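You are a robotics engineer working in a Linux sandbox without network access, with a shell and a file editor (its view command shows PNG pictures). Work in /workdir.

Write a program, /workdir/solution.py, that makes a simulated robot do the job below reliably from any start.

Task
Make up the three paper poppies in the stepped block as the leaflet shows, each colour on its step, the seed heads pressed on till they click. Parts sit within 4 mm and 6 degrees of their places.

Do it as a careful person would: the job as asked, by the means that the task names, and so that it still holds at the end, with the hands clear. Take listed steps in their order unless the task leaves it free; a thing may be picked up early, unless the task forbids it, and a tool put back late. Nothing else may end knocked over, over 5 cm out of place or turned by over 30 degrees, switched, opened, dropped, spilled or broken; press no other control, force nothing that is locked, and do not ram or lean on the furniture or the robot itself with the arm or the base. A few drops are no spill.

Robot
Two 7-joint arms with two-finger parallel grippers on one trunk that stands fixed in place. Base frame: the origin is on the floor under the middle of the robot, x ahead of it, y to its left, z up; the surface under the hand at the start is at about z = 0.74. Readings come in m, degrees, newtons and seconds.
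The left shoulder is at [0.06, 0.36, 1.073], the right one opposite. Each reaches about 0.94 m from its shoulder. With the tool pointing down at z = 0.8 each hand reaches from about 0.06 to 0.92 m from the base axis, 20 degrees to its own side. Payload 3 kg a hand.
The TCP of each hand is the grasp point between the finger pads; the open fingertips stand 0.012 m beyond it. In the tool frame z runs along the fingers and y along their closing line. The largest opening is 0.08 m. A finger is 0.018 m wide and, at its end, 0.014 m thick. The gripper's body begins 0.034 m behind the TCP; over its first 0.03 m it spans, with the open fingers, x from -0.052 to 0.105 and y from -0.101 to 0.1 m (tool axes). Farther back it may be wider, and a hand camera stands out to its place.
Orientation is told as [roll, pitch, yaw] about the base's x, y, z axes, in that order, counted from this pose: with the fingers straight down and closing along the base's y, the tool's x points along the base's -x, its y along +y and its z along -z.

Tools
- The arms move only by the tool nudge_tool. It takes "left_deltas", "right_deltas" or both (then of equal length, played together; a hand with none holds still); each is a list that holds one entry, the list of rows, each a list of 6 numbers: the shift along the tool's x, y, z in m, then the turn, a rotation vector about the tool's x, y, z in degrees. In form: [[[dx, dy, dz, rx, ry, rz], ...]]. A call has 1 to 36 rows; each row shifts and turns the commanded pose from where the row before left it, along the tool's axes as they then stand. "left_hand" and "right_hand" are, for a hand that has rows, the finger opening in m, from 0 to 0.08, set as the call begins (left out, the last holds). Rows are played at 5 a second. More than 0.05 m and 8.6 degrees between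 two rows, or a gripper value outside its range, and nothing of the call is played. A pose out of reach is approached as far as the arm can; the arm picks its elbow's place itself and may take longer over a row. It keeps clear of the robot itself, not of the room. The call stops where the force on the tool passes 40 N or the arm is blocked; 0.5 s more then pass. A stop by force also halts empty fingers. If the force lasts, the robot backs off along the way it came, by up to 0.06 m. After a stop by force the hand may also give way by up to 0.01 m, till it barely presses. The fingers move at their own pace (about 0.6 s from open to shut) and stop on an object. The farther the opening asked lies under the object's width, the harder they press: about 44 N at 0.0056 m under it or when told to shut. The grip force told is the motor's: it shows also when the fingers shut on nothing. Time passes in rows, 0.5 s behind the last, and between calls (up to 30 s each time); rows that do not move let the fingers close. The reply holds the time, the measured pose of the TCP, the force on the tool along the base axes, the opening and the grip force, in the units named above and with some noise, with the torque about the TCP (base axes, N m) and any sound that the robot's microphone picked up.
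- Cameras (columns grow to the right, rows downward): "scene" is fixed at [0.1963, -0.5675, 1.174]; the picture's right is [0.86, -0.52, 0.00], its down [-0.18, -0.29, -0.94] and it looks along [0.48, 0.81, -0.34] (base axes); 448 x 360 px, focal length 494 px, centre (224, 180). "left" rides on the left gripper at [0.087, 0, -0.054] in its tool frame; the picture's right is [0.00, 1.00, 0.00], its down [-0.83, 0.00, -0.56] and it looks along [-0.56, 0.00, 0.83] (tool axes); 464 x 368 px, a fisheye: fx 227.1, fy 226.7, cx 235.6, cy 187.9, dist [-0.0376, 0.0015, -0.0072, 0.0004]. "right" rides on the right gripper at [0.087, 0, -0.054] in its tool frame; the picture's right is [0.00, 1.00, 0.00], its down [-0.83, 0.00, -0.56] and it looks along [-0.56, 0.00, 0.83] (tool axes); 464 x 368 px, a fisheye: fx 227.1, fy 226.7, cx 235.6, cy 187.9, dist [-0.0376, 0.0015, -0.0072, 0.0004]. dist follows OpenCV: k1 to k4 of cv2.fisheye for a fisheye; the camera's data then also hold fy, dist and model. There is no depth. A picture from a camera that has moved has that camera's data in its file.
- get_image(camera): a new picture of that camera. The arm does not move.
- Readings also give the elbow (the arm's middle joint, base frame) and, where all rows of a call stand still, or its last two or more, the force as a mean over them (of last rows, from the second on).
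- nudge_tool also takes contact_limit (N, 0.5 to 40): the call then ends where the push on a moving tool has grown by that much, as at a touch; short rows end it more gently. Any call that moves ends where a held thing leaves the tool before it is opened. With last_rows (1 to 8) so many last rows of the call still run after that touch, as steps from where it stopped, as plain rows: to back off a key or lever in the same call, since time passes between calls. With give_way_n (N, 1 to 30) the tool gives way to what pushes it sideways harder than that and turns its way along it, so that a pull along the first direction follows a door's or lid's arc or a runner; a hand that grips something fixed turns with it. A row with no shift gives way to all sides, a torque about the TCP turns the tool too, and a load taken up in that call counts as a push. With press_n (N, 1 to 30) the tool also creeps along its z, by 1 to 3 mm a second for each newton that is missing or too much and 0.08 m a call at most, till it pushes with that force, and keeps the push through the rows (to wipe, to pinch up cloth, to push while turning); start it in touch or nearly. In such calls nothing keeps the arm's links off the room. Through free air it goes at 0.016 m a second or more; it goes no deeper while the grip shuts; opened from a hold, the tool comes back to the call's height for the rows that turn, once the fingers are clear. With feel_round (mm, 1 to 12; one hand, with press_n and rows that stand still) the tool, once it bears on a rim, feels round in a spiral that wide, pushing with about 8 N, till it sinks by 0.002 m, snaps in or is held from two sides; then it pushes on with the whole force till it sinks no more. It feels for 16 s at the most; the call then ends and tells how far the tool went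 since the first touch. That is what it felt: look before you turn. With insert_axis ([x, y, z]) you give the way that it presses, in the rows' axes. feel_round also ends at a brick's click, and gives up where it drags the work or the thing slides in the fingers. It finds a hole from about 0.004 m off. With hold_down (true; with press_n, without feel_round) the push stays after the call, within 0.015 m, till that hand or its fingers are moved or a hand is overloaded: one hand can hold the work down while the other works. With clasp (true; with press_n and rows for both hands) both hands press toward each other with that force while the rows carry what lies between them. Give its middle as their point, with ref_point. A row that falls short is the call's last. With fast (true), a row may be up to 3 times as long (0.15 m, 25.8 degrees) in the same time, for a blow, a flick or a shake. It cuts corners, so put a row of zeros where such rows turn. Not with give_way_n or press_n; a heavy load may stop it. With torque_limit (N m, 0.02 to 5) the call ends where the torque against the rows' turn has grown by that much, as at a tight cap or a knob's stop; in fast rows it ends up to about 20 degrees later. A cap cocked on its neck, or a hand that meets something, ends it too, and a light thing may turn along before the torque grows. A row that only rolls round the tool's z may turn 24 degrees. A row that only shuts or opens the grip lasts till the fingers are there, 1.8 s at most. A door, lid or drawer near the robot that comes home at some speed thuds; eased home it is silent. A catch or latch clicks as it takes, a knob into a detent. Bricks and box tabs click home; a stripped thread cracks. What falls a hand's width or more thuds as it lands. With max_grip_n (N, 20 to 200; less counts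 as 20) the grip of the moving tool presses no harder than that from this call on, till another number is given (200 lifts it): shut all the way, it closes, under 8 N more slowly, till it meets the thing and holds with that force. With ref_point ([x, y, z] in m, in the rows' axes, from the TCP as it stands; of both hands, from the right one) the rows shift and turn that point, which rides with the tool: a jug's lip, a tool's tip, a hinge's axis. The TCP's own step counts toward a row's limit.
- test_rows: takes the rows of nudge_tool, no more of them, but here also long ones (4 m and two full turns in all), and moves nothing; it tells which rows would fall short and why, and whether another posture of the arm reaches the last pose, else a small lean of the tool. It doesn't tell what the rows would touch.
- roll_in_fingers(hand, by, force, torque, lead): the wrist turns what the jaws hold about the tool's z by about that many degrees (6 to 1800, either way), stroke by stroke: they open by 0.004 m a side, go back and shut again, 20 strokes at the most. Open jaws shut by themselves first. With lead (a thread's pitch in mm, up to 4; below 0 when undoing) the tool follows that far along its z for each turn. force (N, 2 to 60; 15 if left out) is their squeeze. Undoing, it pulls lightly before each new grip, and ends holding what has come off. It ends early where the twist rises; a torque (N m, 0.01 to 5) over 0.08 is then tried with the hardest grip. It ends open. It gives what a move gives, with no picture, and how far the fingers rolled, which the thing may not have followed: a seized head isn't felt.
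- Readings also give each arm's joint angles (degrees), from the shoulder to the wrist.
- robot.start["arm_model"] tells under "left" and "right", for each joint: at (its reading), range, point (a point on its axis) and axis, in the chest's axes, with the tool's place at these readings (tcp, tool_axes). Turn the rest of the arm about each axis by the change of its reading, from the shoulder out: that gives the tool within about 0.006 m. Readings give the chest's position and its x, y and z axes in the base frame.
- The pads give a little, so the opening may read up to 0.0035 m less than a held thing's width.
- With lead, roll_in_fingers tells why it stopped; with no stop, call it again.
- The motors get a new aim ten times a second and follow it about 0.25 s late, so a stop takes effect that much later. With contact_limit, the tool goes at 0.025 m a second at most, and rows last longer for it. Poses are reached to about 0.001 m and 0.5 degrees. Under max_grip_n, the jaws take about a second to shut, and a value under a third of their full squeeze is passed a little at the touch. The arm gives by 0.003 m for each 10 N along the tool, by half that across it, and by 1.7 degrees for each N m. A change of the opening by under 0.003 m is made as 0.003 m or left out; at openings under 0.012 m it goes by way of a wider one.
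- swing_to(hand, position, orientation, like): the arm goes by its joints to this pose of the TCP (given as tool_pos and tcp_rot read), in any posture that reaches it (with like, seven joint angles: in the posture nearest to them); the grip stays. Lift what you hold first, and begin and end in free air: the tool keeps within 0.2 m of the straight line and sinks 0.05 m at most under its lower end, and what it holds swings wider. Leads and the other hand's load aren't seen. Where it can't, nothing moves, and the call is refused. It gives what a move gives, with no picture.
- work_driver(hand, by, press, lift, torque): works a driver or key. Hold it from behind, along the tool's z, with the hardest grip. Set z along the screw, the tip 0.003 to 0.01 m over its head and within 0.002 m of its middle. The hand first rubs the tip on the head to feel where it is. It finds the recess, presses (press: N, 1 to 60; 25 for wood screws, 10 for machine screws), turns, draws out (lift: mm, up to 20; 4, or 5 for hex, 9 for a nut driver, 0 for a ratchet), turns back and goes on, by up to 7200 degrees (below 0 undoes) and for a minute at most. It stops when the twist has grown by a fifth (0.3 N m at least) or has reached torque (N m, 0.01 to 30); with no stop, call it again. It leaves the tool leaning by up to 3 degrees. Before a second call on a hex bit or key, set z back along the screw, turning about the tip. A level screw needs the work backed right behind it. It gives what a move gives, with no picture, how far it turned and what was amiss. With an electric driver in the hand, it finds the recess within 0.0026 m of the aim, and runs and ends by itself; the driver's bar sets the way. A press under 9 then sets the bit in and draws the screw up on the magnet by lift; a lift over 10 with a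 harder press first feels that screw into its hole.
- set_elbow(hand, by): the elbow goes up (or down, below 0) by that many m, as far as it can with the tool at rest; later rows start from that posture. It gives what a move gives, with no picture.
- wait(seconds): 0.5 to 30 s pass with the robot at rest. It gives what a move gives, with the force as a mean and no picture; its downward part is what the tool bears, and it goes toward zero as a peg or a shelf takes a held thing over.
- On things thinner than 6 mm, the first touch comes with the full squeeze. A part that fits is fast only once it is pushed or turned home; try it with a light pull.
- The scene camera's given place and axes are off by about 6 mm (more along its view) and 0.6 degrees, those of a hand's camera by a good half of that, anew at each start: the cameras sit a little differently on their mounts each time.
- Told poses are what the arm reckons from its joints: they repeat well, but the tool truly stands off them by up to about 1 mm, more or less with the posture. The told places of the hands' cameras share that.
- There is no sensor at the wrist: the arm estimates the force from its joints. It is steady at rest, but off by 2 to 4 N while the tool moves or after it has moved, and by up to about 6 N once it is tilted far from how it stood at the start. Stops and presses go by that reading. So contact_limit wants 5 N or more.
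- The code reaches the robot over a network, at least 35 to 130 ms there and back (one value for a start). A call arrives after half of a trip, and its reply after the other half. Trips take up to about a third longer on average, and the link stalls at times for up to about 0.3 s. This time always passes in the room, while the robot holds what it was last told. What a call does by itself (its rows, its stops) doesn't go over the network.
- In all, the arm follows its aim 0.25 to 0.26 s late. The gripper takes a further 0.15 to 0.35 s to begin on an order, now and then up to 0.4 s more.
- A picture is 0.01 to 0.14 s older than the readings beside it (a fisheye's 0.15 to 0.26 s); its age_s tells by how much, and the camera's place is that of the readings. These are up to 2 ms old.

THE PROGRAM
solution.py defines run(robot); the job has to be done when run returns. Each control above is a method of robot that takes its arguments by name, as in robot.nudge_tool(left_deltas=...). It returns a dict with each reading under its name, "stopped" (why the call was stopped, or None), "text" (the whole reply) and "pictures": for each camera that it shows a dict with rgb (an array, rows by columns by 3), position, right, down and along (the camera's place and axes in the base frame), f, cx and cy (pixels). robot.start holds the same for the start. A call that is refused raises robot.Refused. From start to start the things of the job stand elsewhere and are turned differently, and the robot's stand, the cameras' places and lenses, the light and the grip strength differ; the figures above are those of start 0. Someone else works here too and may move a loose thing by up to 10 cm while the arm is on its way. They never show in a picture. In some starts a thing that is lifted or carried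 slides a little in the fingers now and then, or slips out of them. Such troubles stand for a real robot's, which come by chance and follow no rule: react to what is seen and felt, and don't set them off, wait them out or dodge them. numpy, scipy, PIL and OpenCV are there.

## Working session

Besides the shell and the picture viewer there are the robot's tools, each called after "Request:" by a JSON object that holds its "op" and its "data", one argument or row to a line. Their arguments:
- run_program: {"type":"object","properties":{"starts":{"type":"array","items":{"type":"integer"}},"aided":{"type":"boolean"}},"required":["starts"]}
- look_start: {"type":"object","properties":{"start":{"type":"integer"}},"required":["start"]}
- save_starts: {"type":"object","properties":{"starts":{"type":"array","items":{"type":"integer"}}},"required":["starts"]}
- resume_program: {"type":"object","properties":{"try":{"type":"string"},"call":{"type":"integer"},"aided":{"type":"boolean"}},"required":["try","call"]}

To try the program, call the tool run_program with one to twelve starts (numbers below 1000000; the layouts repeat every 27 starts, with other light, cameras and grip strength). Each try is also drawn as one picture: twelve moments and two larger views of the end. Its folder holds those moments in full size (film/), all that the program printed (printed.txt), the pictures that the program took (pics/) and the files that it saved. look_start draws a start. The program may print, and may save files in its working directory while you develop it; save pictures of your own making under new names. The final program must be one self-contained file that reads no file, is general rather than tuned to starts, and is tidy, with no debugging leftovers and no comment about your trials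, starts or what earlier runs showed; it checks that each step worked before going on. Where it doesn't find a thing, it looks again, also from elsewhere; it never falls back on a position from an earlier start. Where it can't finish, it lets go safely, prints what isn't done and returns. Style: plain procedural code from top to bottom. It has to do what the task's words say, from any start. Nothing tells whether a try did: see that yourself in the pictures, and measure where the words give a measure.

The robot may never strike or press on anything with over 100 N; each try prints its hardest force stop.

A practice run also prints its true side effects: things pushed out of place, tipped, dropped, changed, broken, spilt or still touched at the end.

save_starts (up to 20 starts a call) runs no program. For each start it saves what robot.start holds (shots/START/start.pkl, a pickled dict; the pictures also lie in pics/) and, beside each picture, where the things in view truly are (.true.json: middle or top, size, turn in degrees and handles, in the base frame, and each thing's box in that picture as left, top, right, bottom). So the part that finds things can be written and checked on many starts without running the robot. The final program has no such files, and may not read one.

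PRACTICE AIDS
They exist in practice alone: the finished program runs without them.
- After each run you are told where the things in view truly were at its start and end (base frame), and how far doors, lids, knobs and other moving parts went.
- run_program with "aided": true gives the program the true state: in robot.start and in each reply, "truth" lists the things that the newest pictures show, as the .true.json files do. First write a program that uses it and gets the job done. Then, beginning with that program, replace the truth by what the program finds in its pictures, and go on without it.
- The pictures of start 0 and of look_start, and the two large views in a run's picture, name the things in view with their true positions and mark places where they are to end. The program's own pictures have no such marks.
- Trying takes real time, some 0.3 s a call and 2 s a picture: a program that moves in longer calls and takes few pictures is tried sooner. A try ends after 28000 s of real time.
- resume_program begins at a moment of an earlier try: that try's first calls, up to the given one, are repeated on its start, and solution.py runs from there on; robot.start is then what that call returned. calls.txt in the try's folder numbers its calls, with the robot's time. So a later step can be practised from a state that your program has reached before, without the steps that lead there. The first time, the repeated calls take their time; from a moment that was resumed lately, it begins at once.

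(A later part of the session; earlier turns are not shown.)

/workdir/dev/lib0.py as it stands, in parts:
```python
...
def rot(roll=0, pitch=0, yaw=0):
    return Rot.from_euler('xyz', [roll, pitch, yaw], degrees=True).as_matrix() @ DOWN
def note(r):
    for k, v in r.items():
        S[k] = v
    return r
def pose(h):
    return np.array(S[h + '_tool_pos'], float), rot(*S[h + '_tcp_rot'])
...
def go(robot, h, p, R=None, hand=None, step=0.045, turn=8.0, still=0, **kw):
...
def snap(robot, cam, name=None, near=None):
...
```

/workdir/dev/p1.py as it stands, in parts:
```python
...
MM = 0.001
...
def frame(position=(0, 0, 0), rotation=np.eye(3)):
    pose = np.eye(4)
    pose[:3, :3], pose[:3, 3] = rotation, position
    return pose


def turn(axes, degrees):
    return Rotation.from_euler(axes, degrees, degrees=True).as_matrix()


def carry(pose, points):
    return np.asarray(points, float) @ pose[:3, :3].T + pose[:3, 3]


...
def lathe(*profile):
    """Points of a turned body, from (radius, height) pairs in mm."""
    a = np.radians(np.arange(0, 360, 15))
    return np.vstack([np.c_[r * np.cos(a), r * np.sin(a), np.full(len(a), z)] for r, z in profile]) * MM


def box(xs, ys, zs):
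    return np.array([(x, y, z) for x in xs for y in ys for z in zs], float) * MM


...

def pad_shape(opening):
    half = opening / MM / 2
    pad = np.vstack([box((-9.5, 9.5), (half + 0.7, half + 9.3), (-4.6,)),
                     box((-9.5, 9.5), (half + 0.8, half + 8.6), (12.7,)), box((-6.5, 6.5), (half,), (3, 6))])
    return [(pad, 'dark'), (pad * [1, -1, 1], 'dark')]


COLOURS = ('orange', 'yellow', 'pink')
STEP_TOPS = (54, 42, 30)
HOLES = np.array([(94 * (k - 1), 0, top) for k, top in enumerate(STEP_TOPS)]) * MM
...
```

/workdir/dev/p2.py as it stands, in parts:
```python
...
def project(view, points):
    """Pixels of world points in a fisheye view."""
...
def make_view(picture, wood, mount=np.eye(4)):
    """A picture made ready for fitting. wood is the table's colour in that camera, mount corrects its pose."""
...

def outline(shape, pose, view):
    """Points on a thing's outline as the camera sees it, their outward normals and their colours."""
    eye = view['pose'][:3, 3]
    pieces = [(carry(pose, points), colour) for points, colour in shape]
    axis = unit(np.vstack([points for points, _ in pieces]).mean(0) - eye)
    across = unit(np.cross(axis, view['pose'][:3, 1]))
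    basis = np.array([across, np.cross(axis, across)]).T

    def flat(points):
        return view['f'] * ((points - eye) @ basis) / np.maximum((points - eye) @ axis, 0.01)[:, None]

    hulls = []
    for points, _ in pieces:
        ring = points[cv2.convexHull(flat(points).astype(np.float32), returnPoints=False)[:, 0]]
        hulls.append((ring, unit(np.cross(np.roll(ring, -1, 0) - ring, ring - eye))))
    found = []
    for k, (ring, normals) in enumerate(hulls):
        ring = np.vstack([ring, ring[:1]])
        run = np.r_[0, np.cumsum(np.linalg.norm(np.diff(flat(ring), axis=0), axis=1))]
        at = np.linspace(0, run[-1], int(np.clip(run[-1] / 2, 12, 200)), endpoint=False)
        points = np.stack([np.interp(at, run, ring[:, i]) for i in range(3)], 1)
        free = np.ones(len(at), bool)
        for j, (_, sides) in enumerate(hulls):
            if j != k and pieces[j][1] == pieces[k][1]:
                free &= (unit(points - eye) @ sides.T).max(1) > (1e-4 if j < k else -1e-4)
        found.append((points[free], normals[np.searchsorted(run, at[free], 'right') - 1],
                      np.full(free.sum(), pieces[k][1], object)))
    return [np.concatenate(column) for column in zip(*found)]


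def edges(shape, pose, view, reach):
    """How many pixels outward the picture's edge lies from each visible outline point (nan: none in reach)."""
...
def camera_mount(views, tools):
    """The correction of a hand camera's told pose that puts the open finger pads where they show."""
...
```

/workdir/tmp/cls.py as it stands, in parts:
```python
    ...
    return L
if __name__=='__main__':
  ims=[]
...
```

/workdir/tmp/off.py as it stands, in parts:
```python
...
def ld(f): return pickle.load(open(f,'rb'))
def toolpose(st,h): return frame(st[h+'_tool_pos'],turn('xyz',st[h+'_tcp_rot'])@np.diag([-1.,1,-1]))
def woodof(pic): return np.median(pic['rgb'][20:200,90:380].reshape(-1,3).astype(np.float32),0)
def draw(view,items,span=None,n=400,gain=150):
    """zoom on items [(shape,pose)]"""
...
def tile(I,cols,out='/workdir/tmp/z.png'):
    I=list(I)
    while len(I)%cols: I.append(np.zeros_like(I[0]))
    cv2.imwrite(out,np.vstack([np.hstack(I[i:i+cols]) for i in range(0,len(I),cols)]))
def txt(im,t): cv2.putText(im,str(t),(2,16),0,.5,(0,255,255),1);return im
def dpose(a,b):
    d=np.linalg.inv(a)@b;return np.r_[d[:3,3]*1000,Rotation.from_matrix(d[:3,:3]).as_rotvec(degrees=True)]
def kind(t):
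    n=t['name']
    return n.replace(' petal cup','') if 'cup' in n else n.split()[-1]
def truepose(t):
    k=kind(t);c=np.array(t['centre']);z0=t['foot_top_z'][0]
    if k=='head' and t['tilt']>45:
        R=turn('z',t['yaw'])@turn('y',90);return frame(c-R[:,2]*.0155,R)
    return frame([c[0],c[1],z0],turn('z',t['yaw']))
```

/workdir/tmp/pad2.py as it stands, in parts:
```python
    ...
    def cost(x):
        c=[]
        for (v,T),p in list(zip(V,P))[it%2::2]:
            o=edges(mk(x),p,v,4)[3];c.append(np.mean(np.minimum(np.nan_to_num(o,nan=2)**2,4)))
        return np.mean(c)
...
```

View /workdir/tmp/z.png

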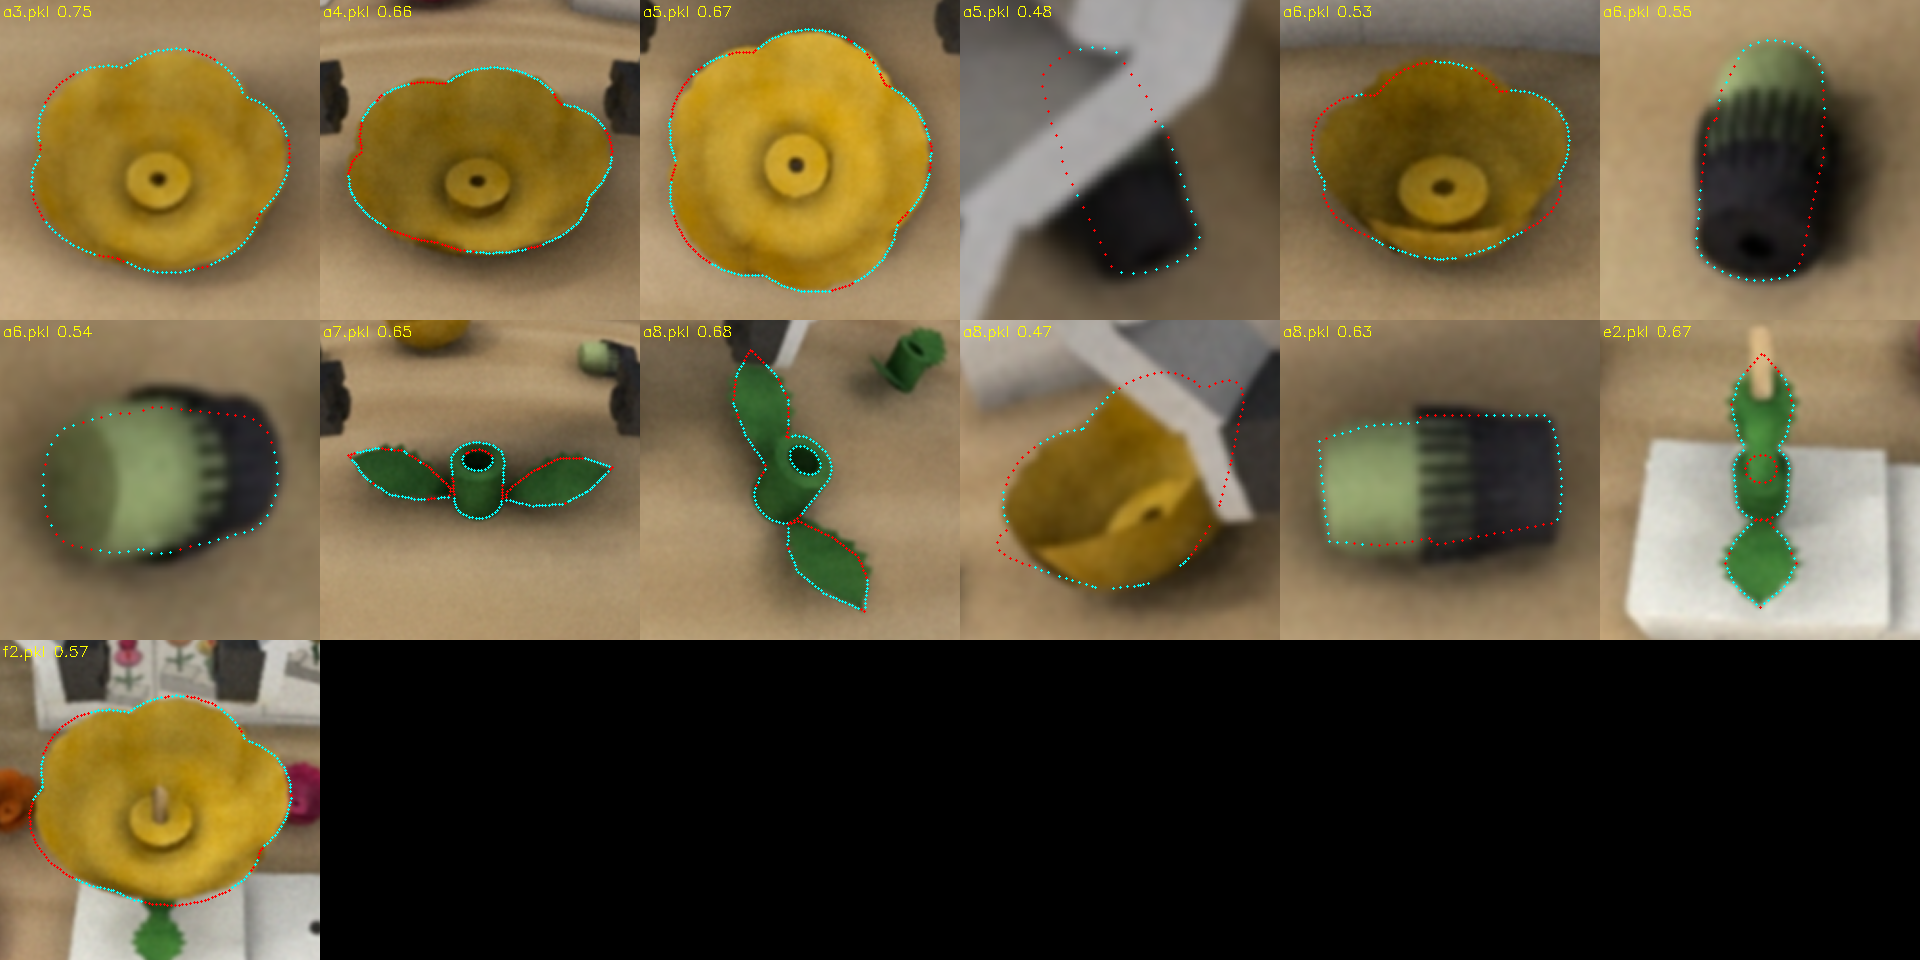

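```bash
cd /workdir && cat > dev/e8.py <<'E'
def run(robot):
    note(robot.start)
    import builtins
    pr=builtins.print
    builtins.print=lambda *a,**k:None
    h='left'
    go(robot,'right',[0.45,-0.4,1.05],rot())
    go(robot,h,[0.5,0.25,1.05],rot(),still=1)
    snap(robot,h,'top0')
    T=robot.get_image(camera=h)['truth']
    for key in ('large','small','collar','head','block'):
        t=min([t for t in T if key in t['name']],key=lambda t:np.hypot(t['centre'][0]-.5,t['centre'][1]-.25))
        c=np.array(t['centre']);k=0
        yaws=(0,-70,-140,-70,0,80)
        for yaw,low in zip(yaws,(0,1,0,0,1,1)):
            R=rot(0,0,yaw)
            z=(0.805 if low else 0.84)+(0.04 if key=='block' else 0)
            p=np.r_[c[:2],z]+R[:,0]*(-0.0 if low else 0.05)*-1+R[:,0]*(0.015 if low else 0)
            go(robot,h,np.r_[pose(h)[0][:2],0.88],None)
            go(robot,h,np.r_[p[:2],0.88],R)
            r=go(robot,h,p,R,still=2)
            if r['stopped']: pr(r['stopped'])
            snap(robot,h,'%s%d'%(key,k));k+=1
    go(robot,h,np.r_[pose(h)[0][:2],0.95],rot())
    t=max([t for t in T if 'stem' in t['name']],key=lambda t:t['centre'][1]);c=np.array(t['centre'])
    for k,(d,yaw) in enumerate((((-.03,.05),0),((-.03,-.03),0),((-.03,0.03),-50))):
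        go(robot,h,np.r_[c[:2]+d,0.91],rot(0,-10,yaw),still=2);snap(robot,h,'stem%d'%k)
    for k,(y,z,pitch) in enumerate(((0.3,0.93,-20),(0.25,0.97,-25),(0.2,0.9,-25),(0.35,0.97,-25))):
        go(robot,h,np.r_[pose(h)[0][:2],0.97],None)
        go(robot,h,[0.82,y,0.97],rot(0,pitch,0))
        go(robot,h,[0.84,y,z],rot(0,pitch,0),still=2,contact_limit=6);snap(robot,h,'leaf%d'%k)
    builtins.print=pr
E
cat dev/lib0.py dev/e8.py > solution.py
```

```text
(no output)
```

Request:
{"op": "run_program", "data": {
  "starts": [27,9],
  "aided": true
}}

```text
start 27: the program ran to its end; ended at 178 s after 147 calls; force stops 0; side effects: none; picture: runs/014_start27/film.png
truly, at the start (base frame, m): stepped block middle [0.649, 0.236, 0.767], turned -93.0 degrees; poppy stem middle [0.783, 0.013, 0.814], turned -85.0 degrees; leaf collar middle [0.482, 0.094, 0.751], turned -173.0 degrees; large orange petal cup middle [0.643, 0.01, 0.754], turned 101.0 degrees; small orange petal cup middle [0.758, 0.451, 0.753], turned -163.0 degrees; poppy stem middle [0.787, -0.039, 0.814], turned -85.0 degrees; leaf collar middle [0.545, 0.006, 0.751], turned 119.0 degrees; large yellow petal cup middle [0.441, 0.45, 0.754], turned 124.0 degrees; small yellow petal cup middle [0.538, 0.256, 0.753], turned 4.0 degrees; poppy stem middle [0.792, -0.091, 0.814], turned -85.0 degrees; leaf collar middle [0.409, 0.226, 0.751], turned 86.0 degrees; large pink petal cup middle [0.648, 0.482, 0.754], turned 48.0 degrees; small pink petal cup middle [0.766, 0.221, 0.753], turned -38.0 degrees; seed head middle [0.523, 0.333, 0.749], turned 15.0 degrees; seed head middle [0.505, 0.157, 0.749], turned 93.0 degrees; seed head middle [0.551, -0.087, 0.749], turned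 -5.0 degrees
truly, at the end (base frame, m): stepped block middle [0.649, 0.236, 0.767], turned -93.0 degrees; poppy stem middle [0.783, 0.013, 0.814], turned -85.0 degrees; leaf collar middle [0.482, 0.094, 0.751], turned -173.0 degrees; large orange petal cup middle [0.643, 0.01, 0.754], turned 101.0 degrees; small orange petal cup middle [0.758, 0.451, 0.753], turned -163.0 degrees; poppy stem middle [0.787, -0.039, 0.814], turned -85.0 degrees; leaf collar middle [0.545, 0.006, 0.751], turned 119.0 degrees; large yellow petal cup middle [0.441, 0.45, 0.754], turned 124.0 degrees; small yellow petal cup middle [0.578, 0.296, 0.753], turned 4.0 degrees; poppy stem middle [0.792, -0.091, 0.814], turned -85.0 degrees; leaf collar middle [0.409, 0.226, 0.751], turned 86.0 degrees; large pink petal cup middle [0.648, 0.482, 0.754], turned 48.0 degrees; small pink petal cup middle [0.766, 0.221, 0.753], turned -38.0 degrees; seed head middle [0.523, 0.333, 0.749], turned 15.0 degrees; seed head middle [0.505, 0.157, 0.749], turned 93.0 degrees; seed head middle [0.551, -0.087, 0.749], turned -5.0 degrees

start 9: the program ran to its end; ended at 179 s after 147 calls; force stops 0; side effects: none; picture: runs/014_start9/film.png
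truly, at the start (base frame, m): stepped block middle [0.67, 0.309, 0.767], turned -91.0 degrees; poppy stem middle [0.762, 0.022, 0.814], turned -74.0 degrees; leaf collar middle [0.547, 0.265, 0.751], turned -93.0 degrees; large orange petal cup middle [0.552, 0.026, 0.754], turned -175.0 degrees; small orange petal cup middle [0.466, 0.345, 0.753], turned -102.0 degrees; poppy stem middle [0.776, -0.028, 0.814], turned -74.0 degrees; leaf collar middle [0.817, 0.184, 0.751], turned 113.0 degrees; large yellow petal cup middle [0.539, 0.498, 0.754], turned 17.0 degrees; small yellow petal cup middle [0.534, 0.142, 0.753], turned 81.0 degrees; poppy stem middle [0.79, -0.078, 0.814], turned -74.0 degrees; leaf collar middle [0.455, -0.097, 0.751], turned -9.0 degrees; large pink petal cup middle [0.784, 0.441, 0.754], turned -144.0 degrees; small pink petal cup middle [0.786, 0.293, 0.753], turned 29.0 degrees; seed head middle [0.591, 0.235, 0.749], turned -21.0 degrees; seed head middle [0.448, 0.188, 0.749], turned 139.0 degrees; seed head middle [0.434, 0.269, 0.749], turned -16.0 degrees
truly, at the end (base frame, m): stepped block middle [0.67, 0.309, 0.767], turned -91.0 degrees; poppy stem middle [0.762, 0.022, 0.814], turned -74.0 degrees; leaf collar middle [0.547, 0.265, 0.751], turned -93.0 degrees; large orange petal cup middle [0.552, 0.026, 0.754], turned -175.0 degrees; small orange petal cup middle [0.466, 0.345, 0.753], turned -102.0 degrees; poppy stem middle [0.776, -0.028, 0.814], turned -74.0 degrees; leaf collar middle [0.817, 0.184, 0.751], turned 113.0 degrees; large yellow petal cup middle [0.539, 0.498, 0.754], turned 17.0 degrees; small yellow petal cup middle [0.534, 0.142, 0.753], turned 81.0 degrees; poppy stem middle [0.79, -0.078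, 0.814], turned -74.0 degrees; leaf collar middle [0.455, -0.097, 0.751], turned -9.0 degrees; large pink petal cup middle [0.784, 0.441, 0.754], turned -144.0 degrees; small pink petal cup middle [0.786, 0.293, 0.753], turned 29.0 degrees; seed head middle [0.591, 0.235, 0.749], turned -21.0 degrees; seed head middle [0.448, 0.188, 0.749], turned 139.0 degrees; seed head middle [0.434, 0.269, 0.749], turned -16.0 degrees
```

```bash
cd /workdir && python3 - <<'E'
s=open('dev/p1.py').read()
s=s.replace('''COLOURS =''','''def finger_pieces(opening):
    half = opening / MM / 2
    bend = box((-9.5, 9.5), (half + 8, half + 15), (-4.6,))
    knee = box((-10, 10), (half + 20, half + 28), (-18,))
    tip = np.vstack([box((-9.5, 9.5), (half, half + 14), (12.5,)), box((-9.5, 9.5), (half, half + 15), (-4.6,))])
    finger = [tip, np.vstack([bend, knee]), np.vstack([knee, box((-13, 13), (half + 14, half + 32), (-34,))])]
    return finger + [piece * [1, -1, 1] for piece in finger]


COLOURS =''',1)
open('dev/p1.py','w').write(s)
s=open('dev/p2.py').read()
s=s.replace('''def outline(''','''def hide(view, pieces, pose):
    """Leaves out of a view what these convex pieces cover."""
    for piece in pieces:
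        hull = cv2.convexHull(project(view, carry(pose, piece)).round().astype(np.int32))
        cv2.fillConvexPoly(view['open'], hull, 0)
        cv2.polylines(view['open'], [hull], True, 0, 5)
    return view


def outline(''',1)
open('dev/p2.py','w').write(s)
E
cat > tmp/t4.py <<'E'
from off import *
D=[ld(f'runs/014_start27/{n}.pkl') for n in('top0','large0','large2','large3','collar0')];wood=woodof(D[0]['pic'])
M,q=camera_mount([make_view(d['pic'],wood) for d in D],[toolpose(d['state'],'left') for d in D]);print(dpose(np.eye(4),M),q)
I=[]
D0=[ld(f'runs/004_start0/a{i}.pkl') for i in range(3,8)];w0=woodof(ld('runs/004_start0/a8.pkl')['pic'])
M0,q=camera_mount([make_view(d['pic'],w0) for d in D0],[toolpose(d['state'],'left') for d in D0])
for d,w,m in((D[1],wood,M),(ld('runs/010_start0/e0.pkl'),w0,M0)):
    v=make_view(d['pic'],w,m);T=toolpose(d['state'],'left')
    im=cv2.resize(d['pic']['rgb'][:,:,::-1],None,fx=3,fy=3,interpolation=cv2.INTER_CUBIC)
    for p in finger_pieces(d['state']['left_opening'])+[box((-20,22),(y,y+20),(-34,-45)) for y in range(-100,100,20)]:
        cv2.polylines(im,[cv2.convexHull(((project(v,carry(T,p))+.5)*3).astype(np.int32))],True,(0,0,255))
    I.append(im[::-1,::-1][:400])
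tile(I,1)
E
python3 tmp/t4.py
```

```text
[ 1.89 -1.44 -3.64 -0.01  0.13  0.24] 0.5914552736982643
```

View /workdir/tmp/z.png

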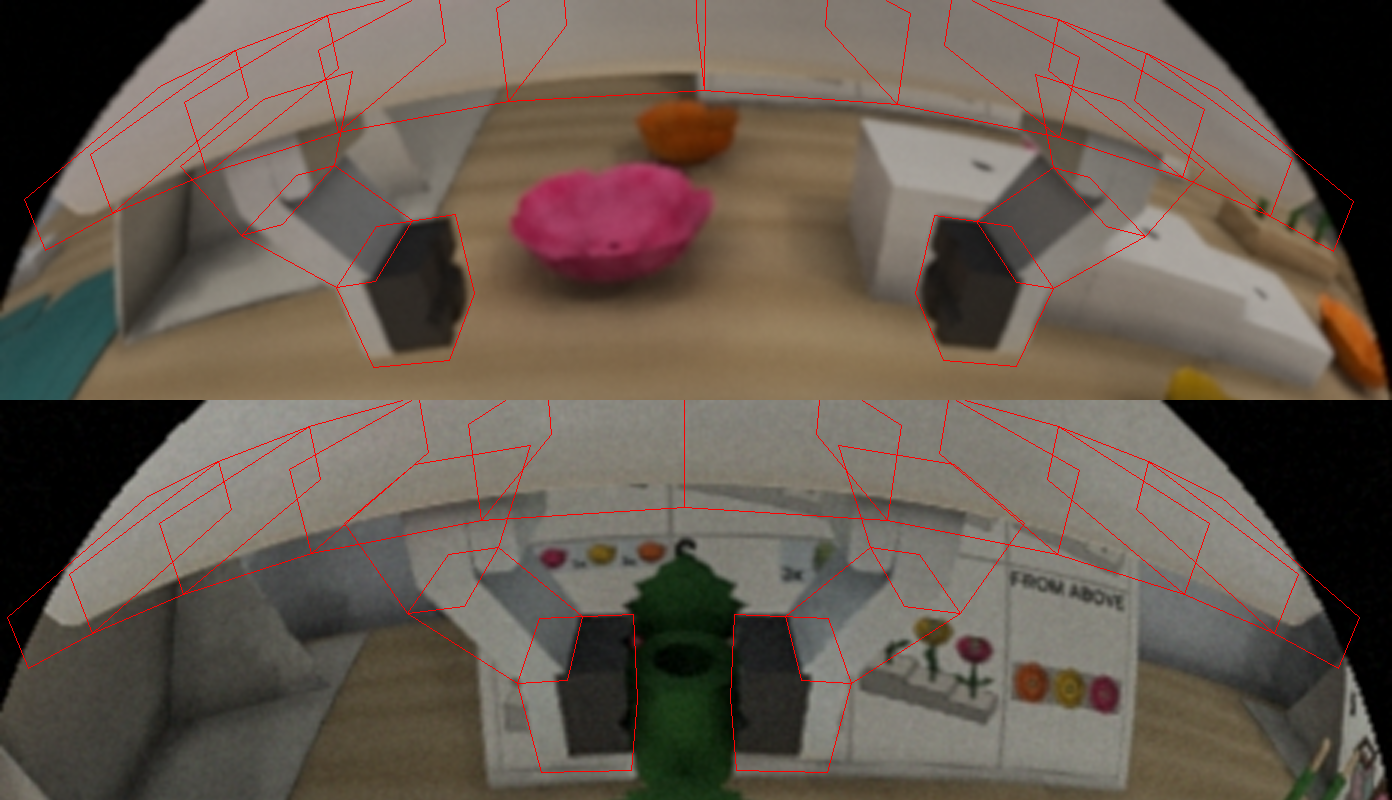

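```bash
cd /workdir && cat > tmp/t5.py <<'E'
from off import *
I=[]
for s in range(3):
    st=ld(f'shots/{s}/start.pkl');h='left'
    pic=st['pictures'][h];v=make_view(pic,woodof(pic));T=toolpose(st,h)
    M,q=camera_mount([v],[T]);v=make_view(pic,woodof(pic),M)
    I.append(txt(draw(v,[(pad_shape(.08)[:1],T)],n=300),round(q,2)))
    v['rgb']=v['rgb']*(1-.7*v['dark'][...,None]*np.array([1,1,0],np.float32))
    I.append(draw(v,[(pad_shape(.08)[1:],T)],n=300))
tile(I,6)
E
python3 tmp/t5.py
```

```text
(no output)
```

View /workdir/tmp/z.png

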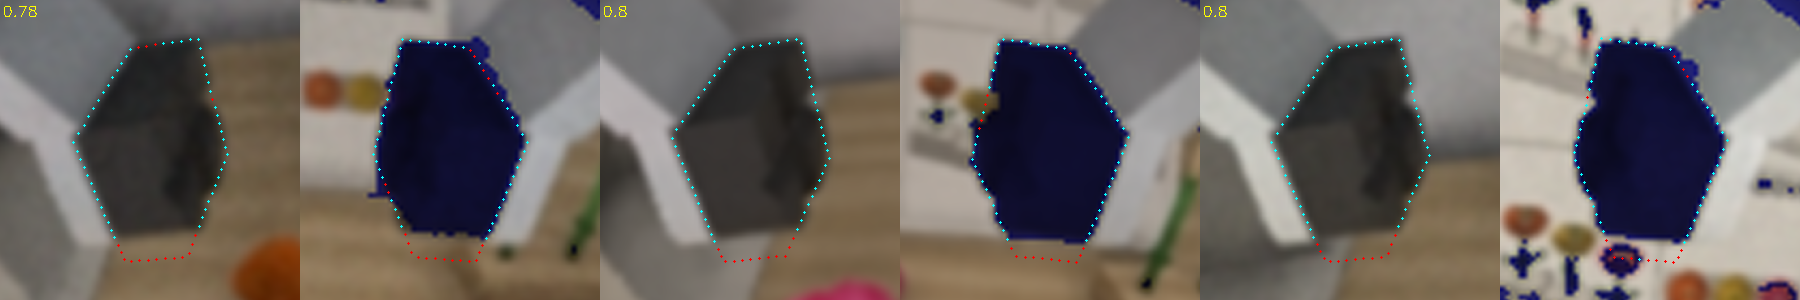

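```bash
cd /workdir && cat >> tmp/off.py <<'E'
def descend(cost,x,step=.5,rounds=3):
    x=np.array(x,float);c=cost(x)
    for r in range(rounds):
        for i in range(len(x)):
            for sg in(1,-1):
                ok=False
                while True:
                    y=x.copy();y[i]+=sg*step;d=cost(y)
                    if d<c: x,c,ok=y,d,True
                    else: break
                if ok: break
        step*=.6
    return x,c
def ecost(o,cap=2.5): return np.minimum(np.nan_to_num(o,nan=cap)**2,cap*cap)
E
sed -i 's/x=np.array(\[9,-4.7.*/x=np.array([9.5,-4.6,9.6,9.3,8.7,.7,.8,6.5,2,6,0.])/; s/    r=minimize.*/    x,c=descend(cost,x,.3);print(c,x,flush=True)/' tmp/pad2.py; python3 tmp/pad2.py
```

```text
[-0.06  0.16 -0.08  0.    0.04  0.02  0.75] [2.75 2.24 3.5  0.16 0.05 0.1  0.04] [0.65 0.65 0.65 0.67 0.67]
0.7913042648956841 [ 9.32 -4.67  9.48  9.3   9.    0.88 -1.    6.5   1.62  6.    0.  ]
[ 0.09  0.11  0.01  0.   -0.01  0.01  0.79] [2.83 2.17 3.44 0.15 0.06 0.11 0.08] [0.23 0.68 0.69 0.7  0.7 ]
1.0012247030005015 [ 9.32 -4.67  9.66  9.3   9.12  1.06 -1.    6.5   1.62  6.    0.  ]
[-0.03  0.11 -0.    0.    0.    0.01  0.79] [2.82 2.16 3.43 0.15 0.06 0.11 0.08] [0.22 0.68 0.69 0.69 0.71]
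0.745285614566707 [ 9.03 -4.67 10.06  9.37  9.3   0.95 -0.41  6.5   2.07  6.    0.  ]
[-0.09  0.08 -0.01 -0.02 -0.01  0.02  0.83] [2.82 2.18 3.44 0.16 0.06 0.11 0.09] [0.22 0.68 0.7  0.73 0.73]
0.9836773276141783 [ 8.92 -4.78 10.06  9.26  9.48  0.76 -0.63  6.5   1.35  6.    0.  ]
```

```bash
cd /workdir && python3 - <<'E'
s=open('dev/p1.py').read()
a=s.index('def pad_shape');b=s.index("def finger_pieces")
s=s[:a]+'''def pad_shape(opening):
    half = opening / MM / 2
    pad = np.vstack([box((-9, 9), (half + 0.8, half + 9.3), (-4.8,)), box((-9, 9), (half, half + 9.4), (10.1,)),
                     box((-6.5, 6.5), (half,), (1.5, 6))])
    return [(pad, 'dark'), (pad * [1, -1, 1], 'dark')]


'''+s[b:]
s=s.replace("box((-9.5, 9.5), (half, half + 14), (12.5,)), box((-9.5, 9.5), (half, half + 15), (-4.6,))","box((-9, 9), (half, half + 14), (11,)), box((-9, 9), (half, half + 15), (-5,))")
s=s.replace("box((-9.5, 9.5), (half + 8, half + 15), (-4.6,))","box((-9, 9), (half + 8, half + 15), (-5,))")
s=s.replace("COLOURS =","PALM = [box((-20, 20), (y, y + 20), (-34, -45)) for y in range(-100, 100, 20)]\nCOLOURS =",1)
open('dev/p1.py','w').write(s)
E
cat > tmp/bun.py <<'E'
from off import *
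def sym(y): return [(a,b) for a,b in y]
def cupm(col,x):
    a=np.radians(np.linspace(-36,36,9));r=np.array(x[0:9]);z=np.array(x[9:18])
    petal=np.vstack([np.c_[r*np.cos(a),r*np.sin(a),z]*MM,lathe((x[18],0),(x[19],7),(x[20],16))])
    return [(petal@turn('z',72*k),col) for k in range(5)]+[(lathe((x[21],x[22])),'hole')]
def colm(col,x):
    leaf=np.array([(X,s*y,z) for X,y,z in zip((8,14,20,26,32,38,x[16]),list(x[2:8])+[0],x[8:15]) for s in(1,-1)])*MM
    return [(lathe((x[0],0),(x[0],x[1])),'green'),(leaf,'green'),(leaf*[-1,1,1],'green'),(lathe((x[15],x[1])),'hole')]
def headm(col,x): return [(lathe((x[0],x[9]),(x[1],9),(x[2],x[3])),'head'),(lathe((x[4],15),(x[5],22),(x[6],27),(x[7],x[8])),'head')]
def stemm(col,x): return [(lathe((x[0],0),(x[0],x[1])),'green'),(lathe((x[0],x[2]),(x[3],x[4]),(x[3],x[5])),'green')]
def blockm(col,x): return [(box((-x[0],94*k-47 if k<2 else x[0]),(-x[1],x[1]),(0,top)) if 0 else box((-x[0],[-47,47,x[0]][k]),(-x[1],x[1]),(0,top+x[3])),'grey') for k,top in enumerate(STEP_TOPS)]+[(lathe((x[2],x[3]))+h,'hole') for h in HOLES]
sw=np.linspace(-1,1,9)**2
MOD={'large':(cupm,np.r_[42.5-4.5*sw,29-4*sw,11,24,33,2.75,8.4]),'small':(cupm,np.r_[29-3*sw,27-4*sw,11,18,23.5,2.75,8.4]),
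 'collar':(colm,np.array([8.5,20,2,5,9,11,10,6,2,6,9,13,16,19,21,4.8,44.])),'head':(headm,np.array([8,9,10,18,9,9,8.7,7.5,31,0.])),
 'stem':(stemm,np.array([4.25,112,42,7.5,46,50.])),'block':(blockm,np.array([141,36,4.75,0.]))}
X={k:v[1].astype(float) for k,v in MOD.items()}
if os.path.exists('tmp/X.pkl'): X=ld('tmp/X.pkl')
RUNS=[]
for run in('014_start27','014_start9'):
    D={os.path.basename(f)[:-4]:ld(f) for f in sorted(glob.glob(f'runs/{run}/*.pkl')) if 'leaf' not in f}
    wood=woodof(D['top0']['pic']);ks=['top0','large0','large2','large3','collar0','head2','head3']
    M,q=camera_mount([make_view(D[k]['pic'],wood) for k in ks],[toolpose(D[k]['state'],'left') for k in ks]);print('pads',dpose(np.eye(4),M),q)
    obj={}
    for n,d in D.items():
        v=make_view(d['pic'],wood,M);v['told']=v['pose']@np.linalg.inv(M);v['name']=n;T=toolpose(d['state'],'left');v['tool']=T
        hide(v,finger_pieces(.08)+PALM,T)
        for t in d['truth']:
            uv=project(v,np.array(t['centre']));k=kind(t)
            if np.linalg.norm(np.array(t['centre'])-v['pose'][:3,3])>(.2 if k!='block' else .26) or np.hypot(uv[0]-235,uv[1]-188)>175 or not 20<uv[1]<310: continue
            key=next((q for q in obj if q[0]==k and np.linalg.norm(np.array(q[1])-t['centre'])<.004),(k,tuple(t['centre'])))
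            obj.setdefault(key,dict(k=k,T=truepose(t),P=truepose(t),V=[]))['V'].append(v)
    RUNS.append(dict(M=M,M0=M,obj=[o for o in obj.values() if len(o['V'])>1]))
def shp(k,x=None):
    b=k.split()[0];return MOD[b][0](k.split()[-1],X[b] if x is None else x)
def bundle(R):
    O=R['obj'];n=6+6*len(O);A=np.zeros((n,n));b=np.zeros(n)
    for i,o in enumerate(O):
        for v in o['V']:
            P,N,px,off=edges(shp(o['k']),o['P'],v,3);g=np.isfinite(off);P,N,off=P[g],N[g],off[g];C=v['pose']
            J=np.zeros((len(P),n));J[:,:6]=-np.hstack([N@C[:3,:3],np.cross(P-C[:3,3],N)@C[:3,:3]]);J[:,6+6*i:12+6*i]=np.hstack([N,np.cross(P-o['P'][:3,3],N)])
            w=1/(1+off**2)**2*(4 if o['k']=='block' else 1);A+=(J.T*w)@J;b+=(J.T*w)@off
        tw=1e-2 if o['k'] in('stem','head') else 1e-6
        A[6+6*i:12+6*i,6+6*i:12+6*i]+=np.diag(1/np.array([.01,.01,1e-6,tw,tw,.1])**2)
    d=np.linalg.solve(A,b);R['M']=R['M']@frame(d[:3],Rotation.from_rotvec(d[3:6]).as_matrix())
    for i,o in enumerate(O):
        e=d[6+6*i:12+6*i];o['P']=frame(o['P'][:3,3]+e[:3],Rotation.from_rotvec(e[3:]).as_matrix()@o['P'][:3,:3])
        for v in o['V']: v['pose']=v['told']@R['M']
if __name__=='__main__':
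  for it in range(4):
    for R in RUNS:
        for o in R['obj']:
            if it==0: o['P'],_=fit(shp(o['k']),o['P'],o['V'],[3,3,.01],[.01,.01,5])
        for _ in range(3): bundle(R)
        T=R['obj'][0]['V'][0];m=np.linalg.inv(T['tool'])@T['told']
        print('mount',dpose(np.eye(4),R['M']),'TCP seen by pads-cal minus bundle',dpose(np.eye(4),m@R['M0']@np.linalg.inv(m@R['M'])))
    for b in MOD:
        OB=[(o,v) for R in RUNS for o in R['obj'] if o['k'].split()[0]==b for v in o['V']][:30]
        cost=lambda x:np.mean(np.concatenate([ecost(edges(shp(o['k'],x),o['P'],v,3)[3]) for o,v in OB]))
        X[b],c=descend(cost,X[b],.6 if it<2 else .3,2);print(b,len(OB),round(c,2),X[b].round(1).tolist(),flush=True)
    pickle.dump(X,open('tmp/X.pkl','wb'))
  I=[]
  for b in MOD:
    OB=[(o,v) for R in RUNS for o in R['obj'] if o['k'].split()[0]==b for v in o['V'] if v['name'].startswith(b)]
    I+=[txt(draw(v,[(shp(o['k']),o['P'])],n=300),v['name']) for o,v in OB[:6]]
  tile(I,6)
  for R in RUNS:
    for o in R['obj']: print(o['k'],len(o['V']),dpose(o['T'],o['P']))
E
time python3 tmp/bun.py
```

```text
pads [ 2.31 -1.82 -4.32  0.    0.1   0.17] 0.6535353535353535
pads [-0.34 -1.64 -6.07  0.01 -0.07 -0.15] 0.7131147540983607
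mount [ 1.6  -0.48 -4.11  0.38  0.35  0.39] TCP seen by pads-cal minus bundle [ 0.86  0.44 -0.03  0.33 -0.38 -0.04]
mount [-0.05 -0.96 -5.74 -0.07  0.04 -0.24] TCP seen by pads-cal minus bundle [ 0.82 -0.54  0.23  0.04  0.08  0.13]
large 12 0.49 [38.8, 40.0, 40.8, 40.8, 41.3, 41.0, 41.4, 40.6, 39.2, 26.0, 28.0, 28.8, 28.8, 28.4, 29.0, 28.0, 26.4, 24.6, 11.0, 24.0, 34.0, 2.4, 7.4]
small 30 1.49 [27.8, 27.7, 28.0, 27.0, 28.2, 27.6, 27.5, 27.2, 27.8, 25.6, 26.0, 26.2, 26.8, 27.0, 27.1, 26.6, 26.3, 25.6, 12.4, 20.4, 24.7, 2.4, 8.4]
collar 20 0.75 [9.1, 19.8, 2.8, 6.2, 8.5, 11.4, 11.0, 5.8, 4.3, 7.2, 9.7, 13.6, 16.0, 18.2, 20.0, 4.8, 42.8]
head 30 2.07 [8.2, 10.2, 10.6, 18.6, 8.8, 8.8, 8.1, 7.5, 30.4, 0.6]
stem 6 1.47 [4.6, 108.6, 43.6, 7.5, 47.8, 50.0]
block 21 0.53 [141.0, 35.6, 4.8, 0.0]
mount [ 1.38 -0.79 -3.8   0.3   0.43  0.37] TCP seen by pads-cal minus bundle [ 0.86  0.51 -0.33  0.39 -0.3   0.03]
mount [-0.09 -0.68 -5.28 -0.03  0.09 -0.22] TCP seen by pads-cal minus bundle [ 1.27 -0.57 -0.05  0.09  0.04  0.14]
large 12 0.38 [38.8, 39.6, 40.8, 40.8, 41.3, 41.0, 41.0, 40.6, 38.8, 25.7, 28.3, 28.5, 28.8, 27.8, 29.0, 28.0, 26.4, 24.3, 11.0, 24.0, 33.4, 2.4, 7.7]
small 30 1.3 [27.8, 27.4, 28.0, 26.7, 28.2, 26.4, 27.5, 26.2, 27.8, 25.3, 25.4, 26.2, 27.4, 26.4, 27.7, 26.6, 22.3, 25.3, 11.2, 20.4, 24.7, 2.4, 8.4]
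collar 20 0.64 [9.1, 19.8, 3.4, 6.2, 8.5, 11.4, 10.4, 5.8, 3.9, 6.8, 9.7, 13.6, 16.0, 18.2, 20.0, 4.8, 42.8]
head 30 1.86 [8.6, 9.8, 10.6, 18.6, 8.8, 8.8, 8.1, 7.9, 30.4, 0.6]
stem 6 1.47 [4.6, 108.4, 43.2, 7.5, 47.8, 50.0]
block 21 0.46 [140.8, 35.6, 4.8, 0.0]
mount [ 1.36 -0.79 -3.67  0.3   0.44  0.39] TCP seen by pads-cal minus bundle [ 0.93  0.53 -0.44  0.4  -0.3   0.02]
mount [-0.09 -0.65 -5.08 -0.02  0.09 -0.21] TCP seen by pads-cal minus bundle [ 1.41 -0.56 -0.2   0.1   0.04  0.14]
large 12 0.37 [38.7, 39.8, 40.8, 40.8, 41.3, 41.0, 41.0, 40.4, 38.8, 25.5, 28.1, 28.7, 28.8, 27.8, 29.0, 28.2, 26.4, 24.3, 11.0, 24.0, 33.4, 2.6, 7.9]
small 30 1.26 [27.8, 27.6, 28.0, 25.5, 28.0, 27.3, 27.5, 26.2, 27.8, 25.3, 25.6, 26.1, 27.0, 26.6, 27.4, 26.6, 22.5, 25.5, 11.2, 20.4, 24.7, 2.6, 8.1]
collar 20 0.65 [9.1, 19.6, 3.4, 5.9, 8.5, 11.4, 10.4, 5.8, 3.9, 7.1, 9.1, 13.4, 16.0, 18.5, 19.9, 4.8, 42.8]
head 30 1.85 [8.4, 10.1, 10.6, 18.6, 8.8, 8.8, 8.3, 7.6, 30.4, 0.6]
stem 6 1.45 [4.4, 108.8, 43.1, 7.5, 48.0, 49.8]
block 21 0.43 [140.8, 35.6, 4.6, -0.3]
mount [ 1.34 -0.84 -3.49  0.32  0.45  0.37] TCP seen by pads-cal minus bundle [ 0.98  0.53 -0.65  0.4  -0.32  0.03]
mount [-0.07 -0.63 -4.9   0.01  0.09 -0.2 ] TCP seen by pads-cal minus bundle [ 1.49 -0.57 -0.4   0.1  -0.    0.13]
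large 12 0.37 [38.7, 39.8, 40.7, 40.6, 41.3, 40.9, 41.0, 40.4, 39.0, 25.4, 28.0, 28.7, 28.8, 28.0, 28.8, 27.9, 26.2, 24.3, 11.0, 24.0, 33.7, 2.6, 7.7]
small 30 1.27 [27.8, 27.3, 28.0, 25.5, 28.0, 27.3, 27.5, 26.2, 27.8, 25.3, 25.7, 26.1, 27.0, 26.3, 27.4, 26.6, 22.5, 25.5, 11.2, 20.8, 24.7, 2.6, 7.9]
collar 20 0.65 [9.1, 19.4, 3.4, 5.9, 8.2, 11.4, 10.4, 5.8, 3.9, 7.1, 9.1, 13.4, 15.7, 18.2, 19.7, 4.8, 42.8]
head 30 1.86 [8.4, 10.1, 10.6, 18.6, 9.2, 8.5, 8.3, 7.6, 30.4, 0.6]
stem 6 1.41 [4.4, 108.5, 43.4, 7.5, 47.7, 49.8]
block 21 0.41 [140.6, 35.6, 4.6, -0.3]
block 12 [-0.22 -0.45  0.    0.   -0.01  0.07]
small yellow 11 [-0.78 -0.   -0.    0.    0.   -2.47]
collar 8 [ 0.29  1.04 -0.   -0.   -0.   -0.44]
head 4 [-0.    0.71 -0.6  -0.59  0.21 -0.15]
head 10 [ 0.    0.58 -1.33  0.13  0.31 -0.2 ]
large yellow 6 [ 0.    0.46 -0.    0.   -0.    3.46]
small yellow 3 [-0.64  0.15 -0.   -0.    0.   -5.61]
stem 3 [ 0.04 -1.15  0.   -0.14 -0.16 -2.56]
block 9 [ 0.55  1.06 -0.   -0.   -0.    0.47]
collar 12 [ 0.15  1.28 -0.    0.   -0.   -0.16]
head 8 [  0.    -3.03  -4.54 -11.04   0.68  -0.06]
small yellow 5 [-0.03 -0.68 -0.   -0.    0.   -5.7 ]
small orange 12 [-0.05  1.35 -0.   -0.    0.    7.47]
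head 14 [ 0.   -0.31  0.47  0.11  0.49  0.6 ]
head 7 [ 0.   -0.69 -2.12 -0.48  0.54  0.32]
large orange 6 [-1.    0.3  -0.    0.    0.    3.47]
stem 3 [ 0.87  0.47 -0.   -0.17 -0.09 -0.72]
real	1m4.474s
user	1m6.725s
sys	0m0.290s
```

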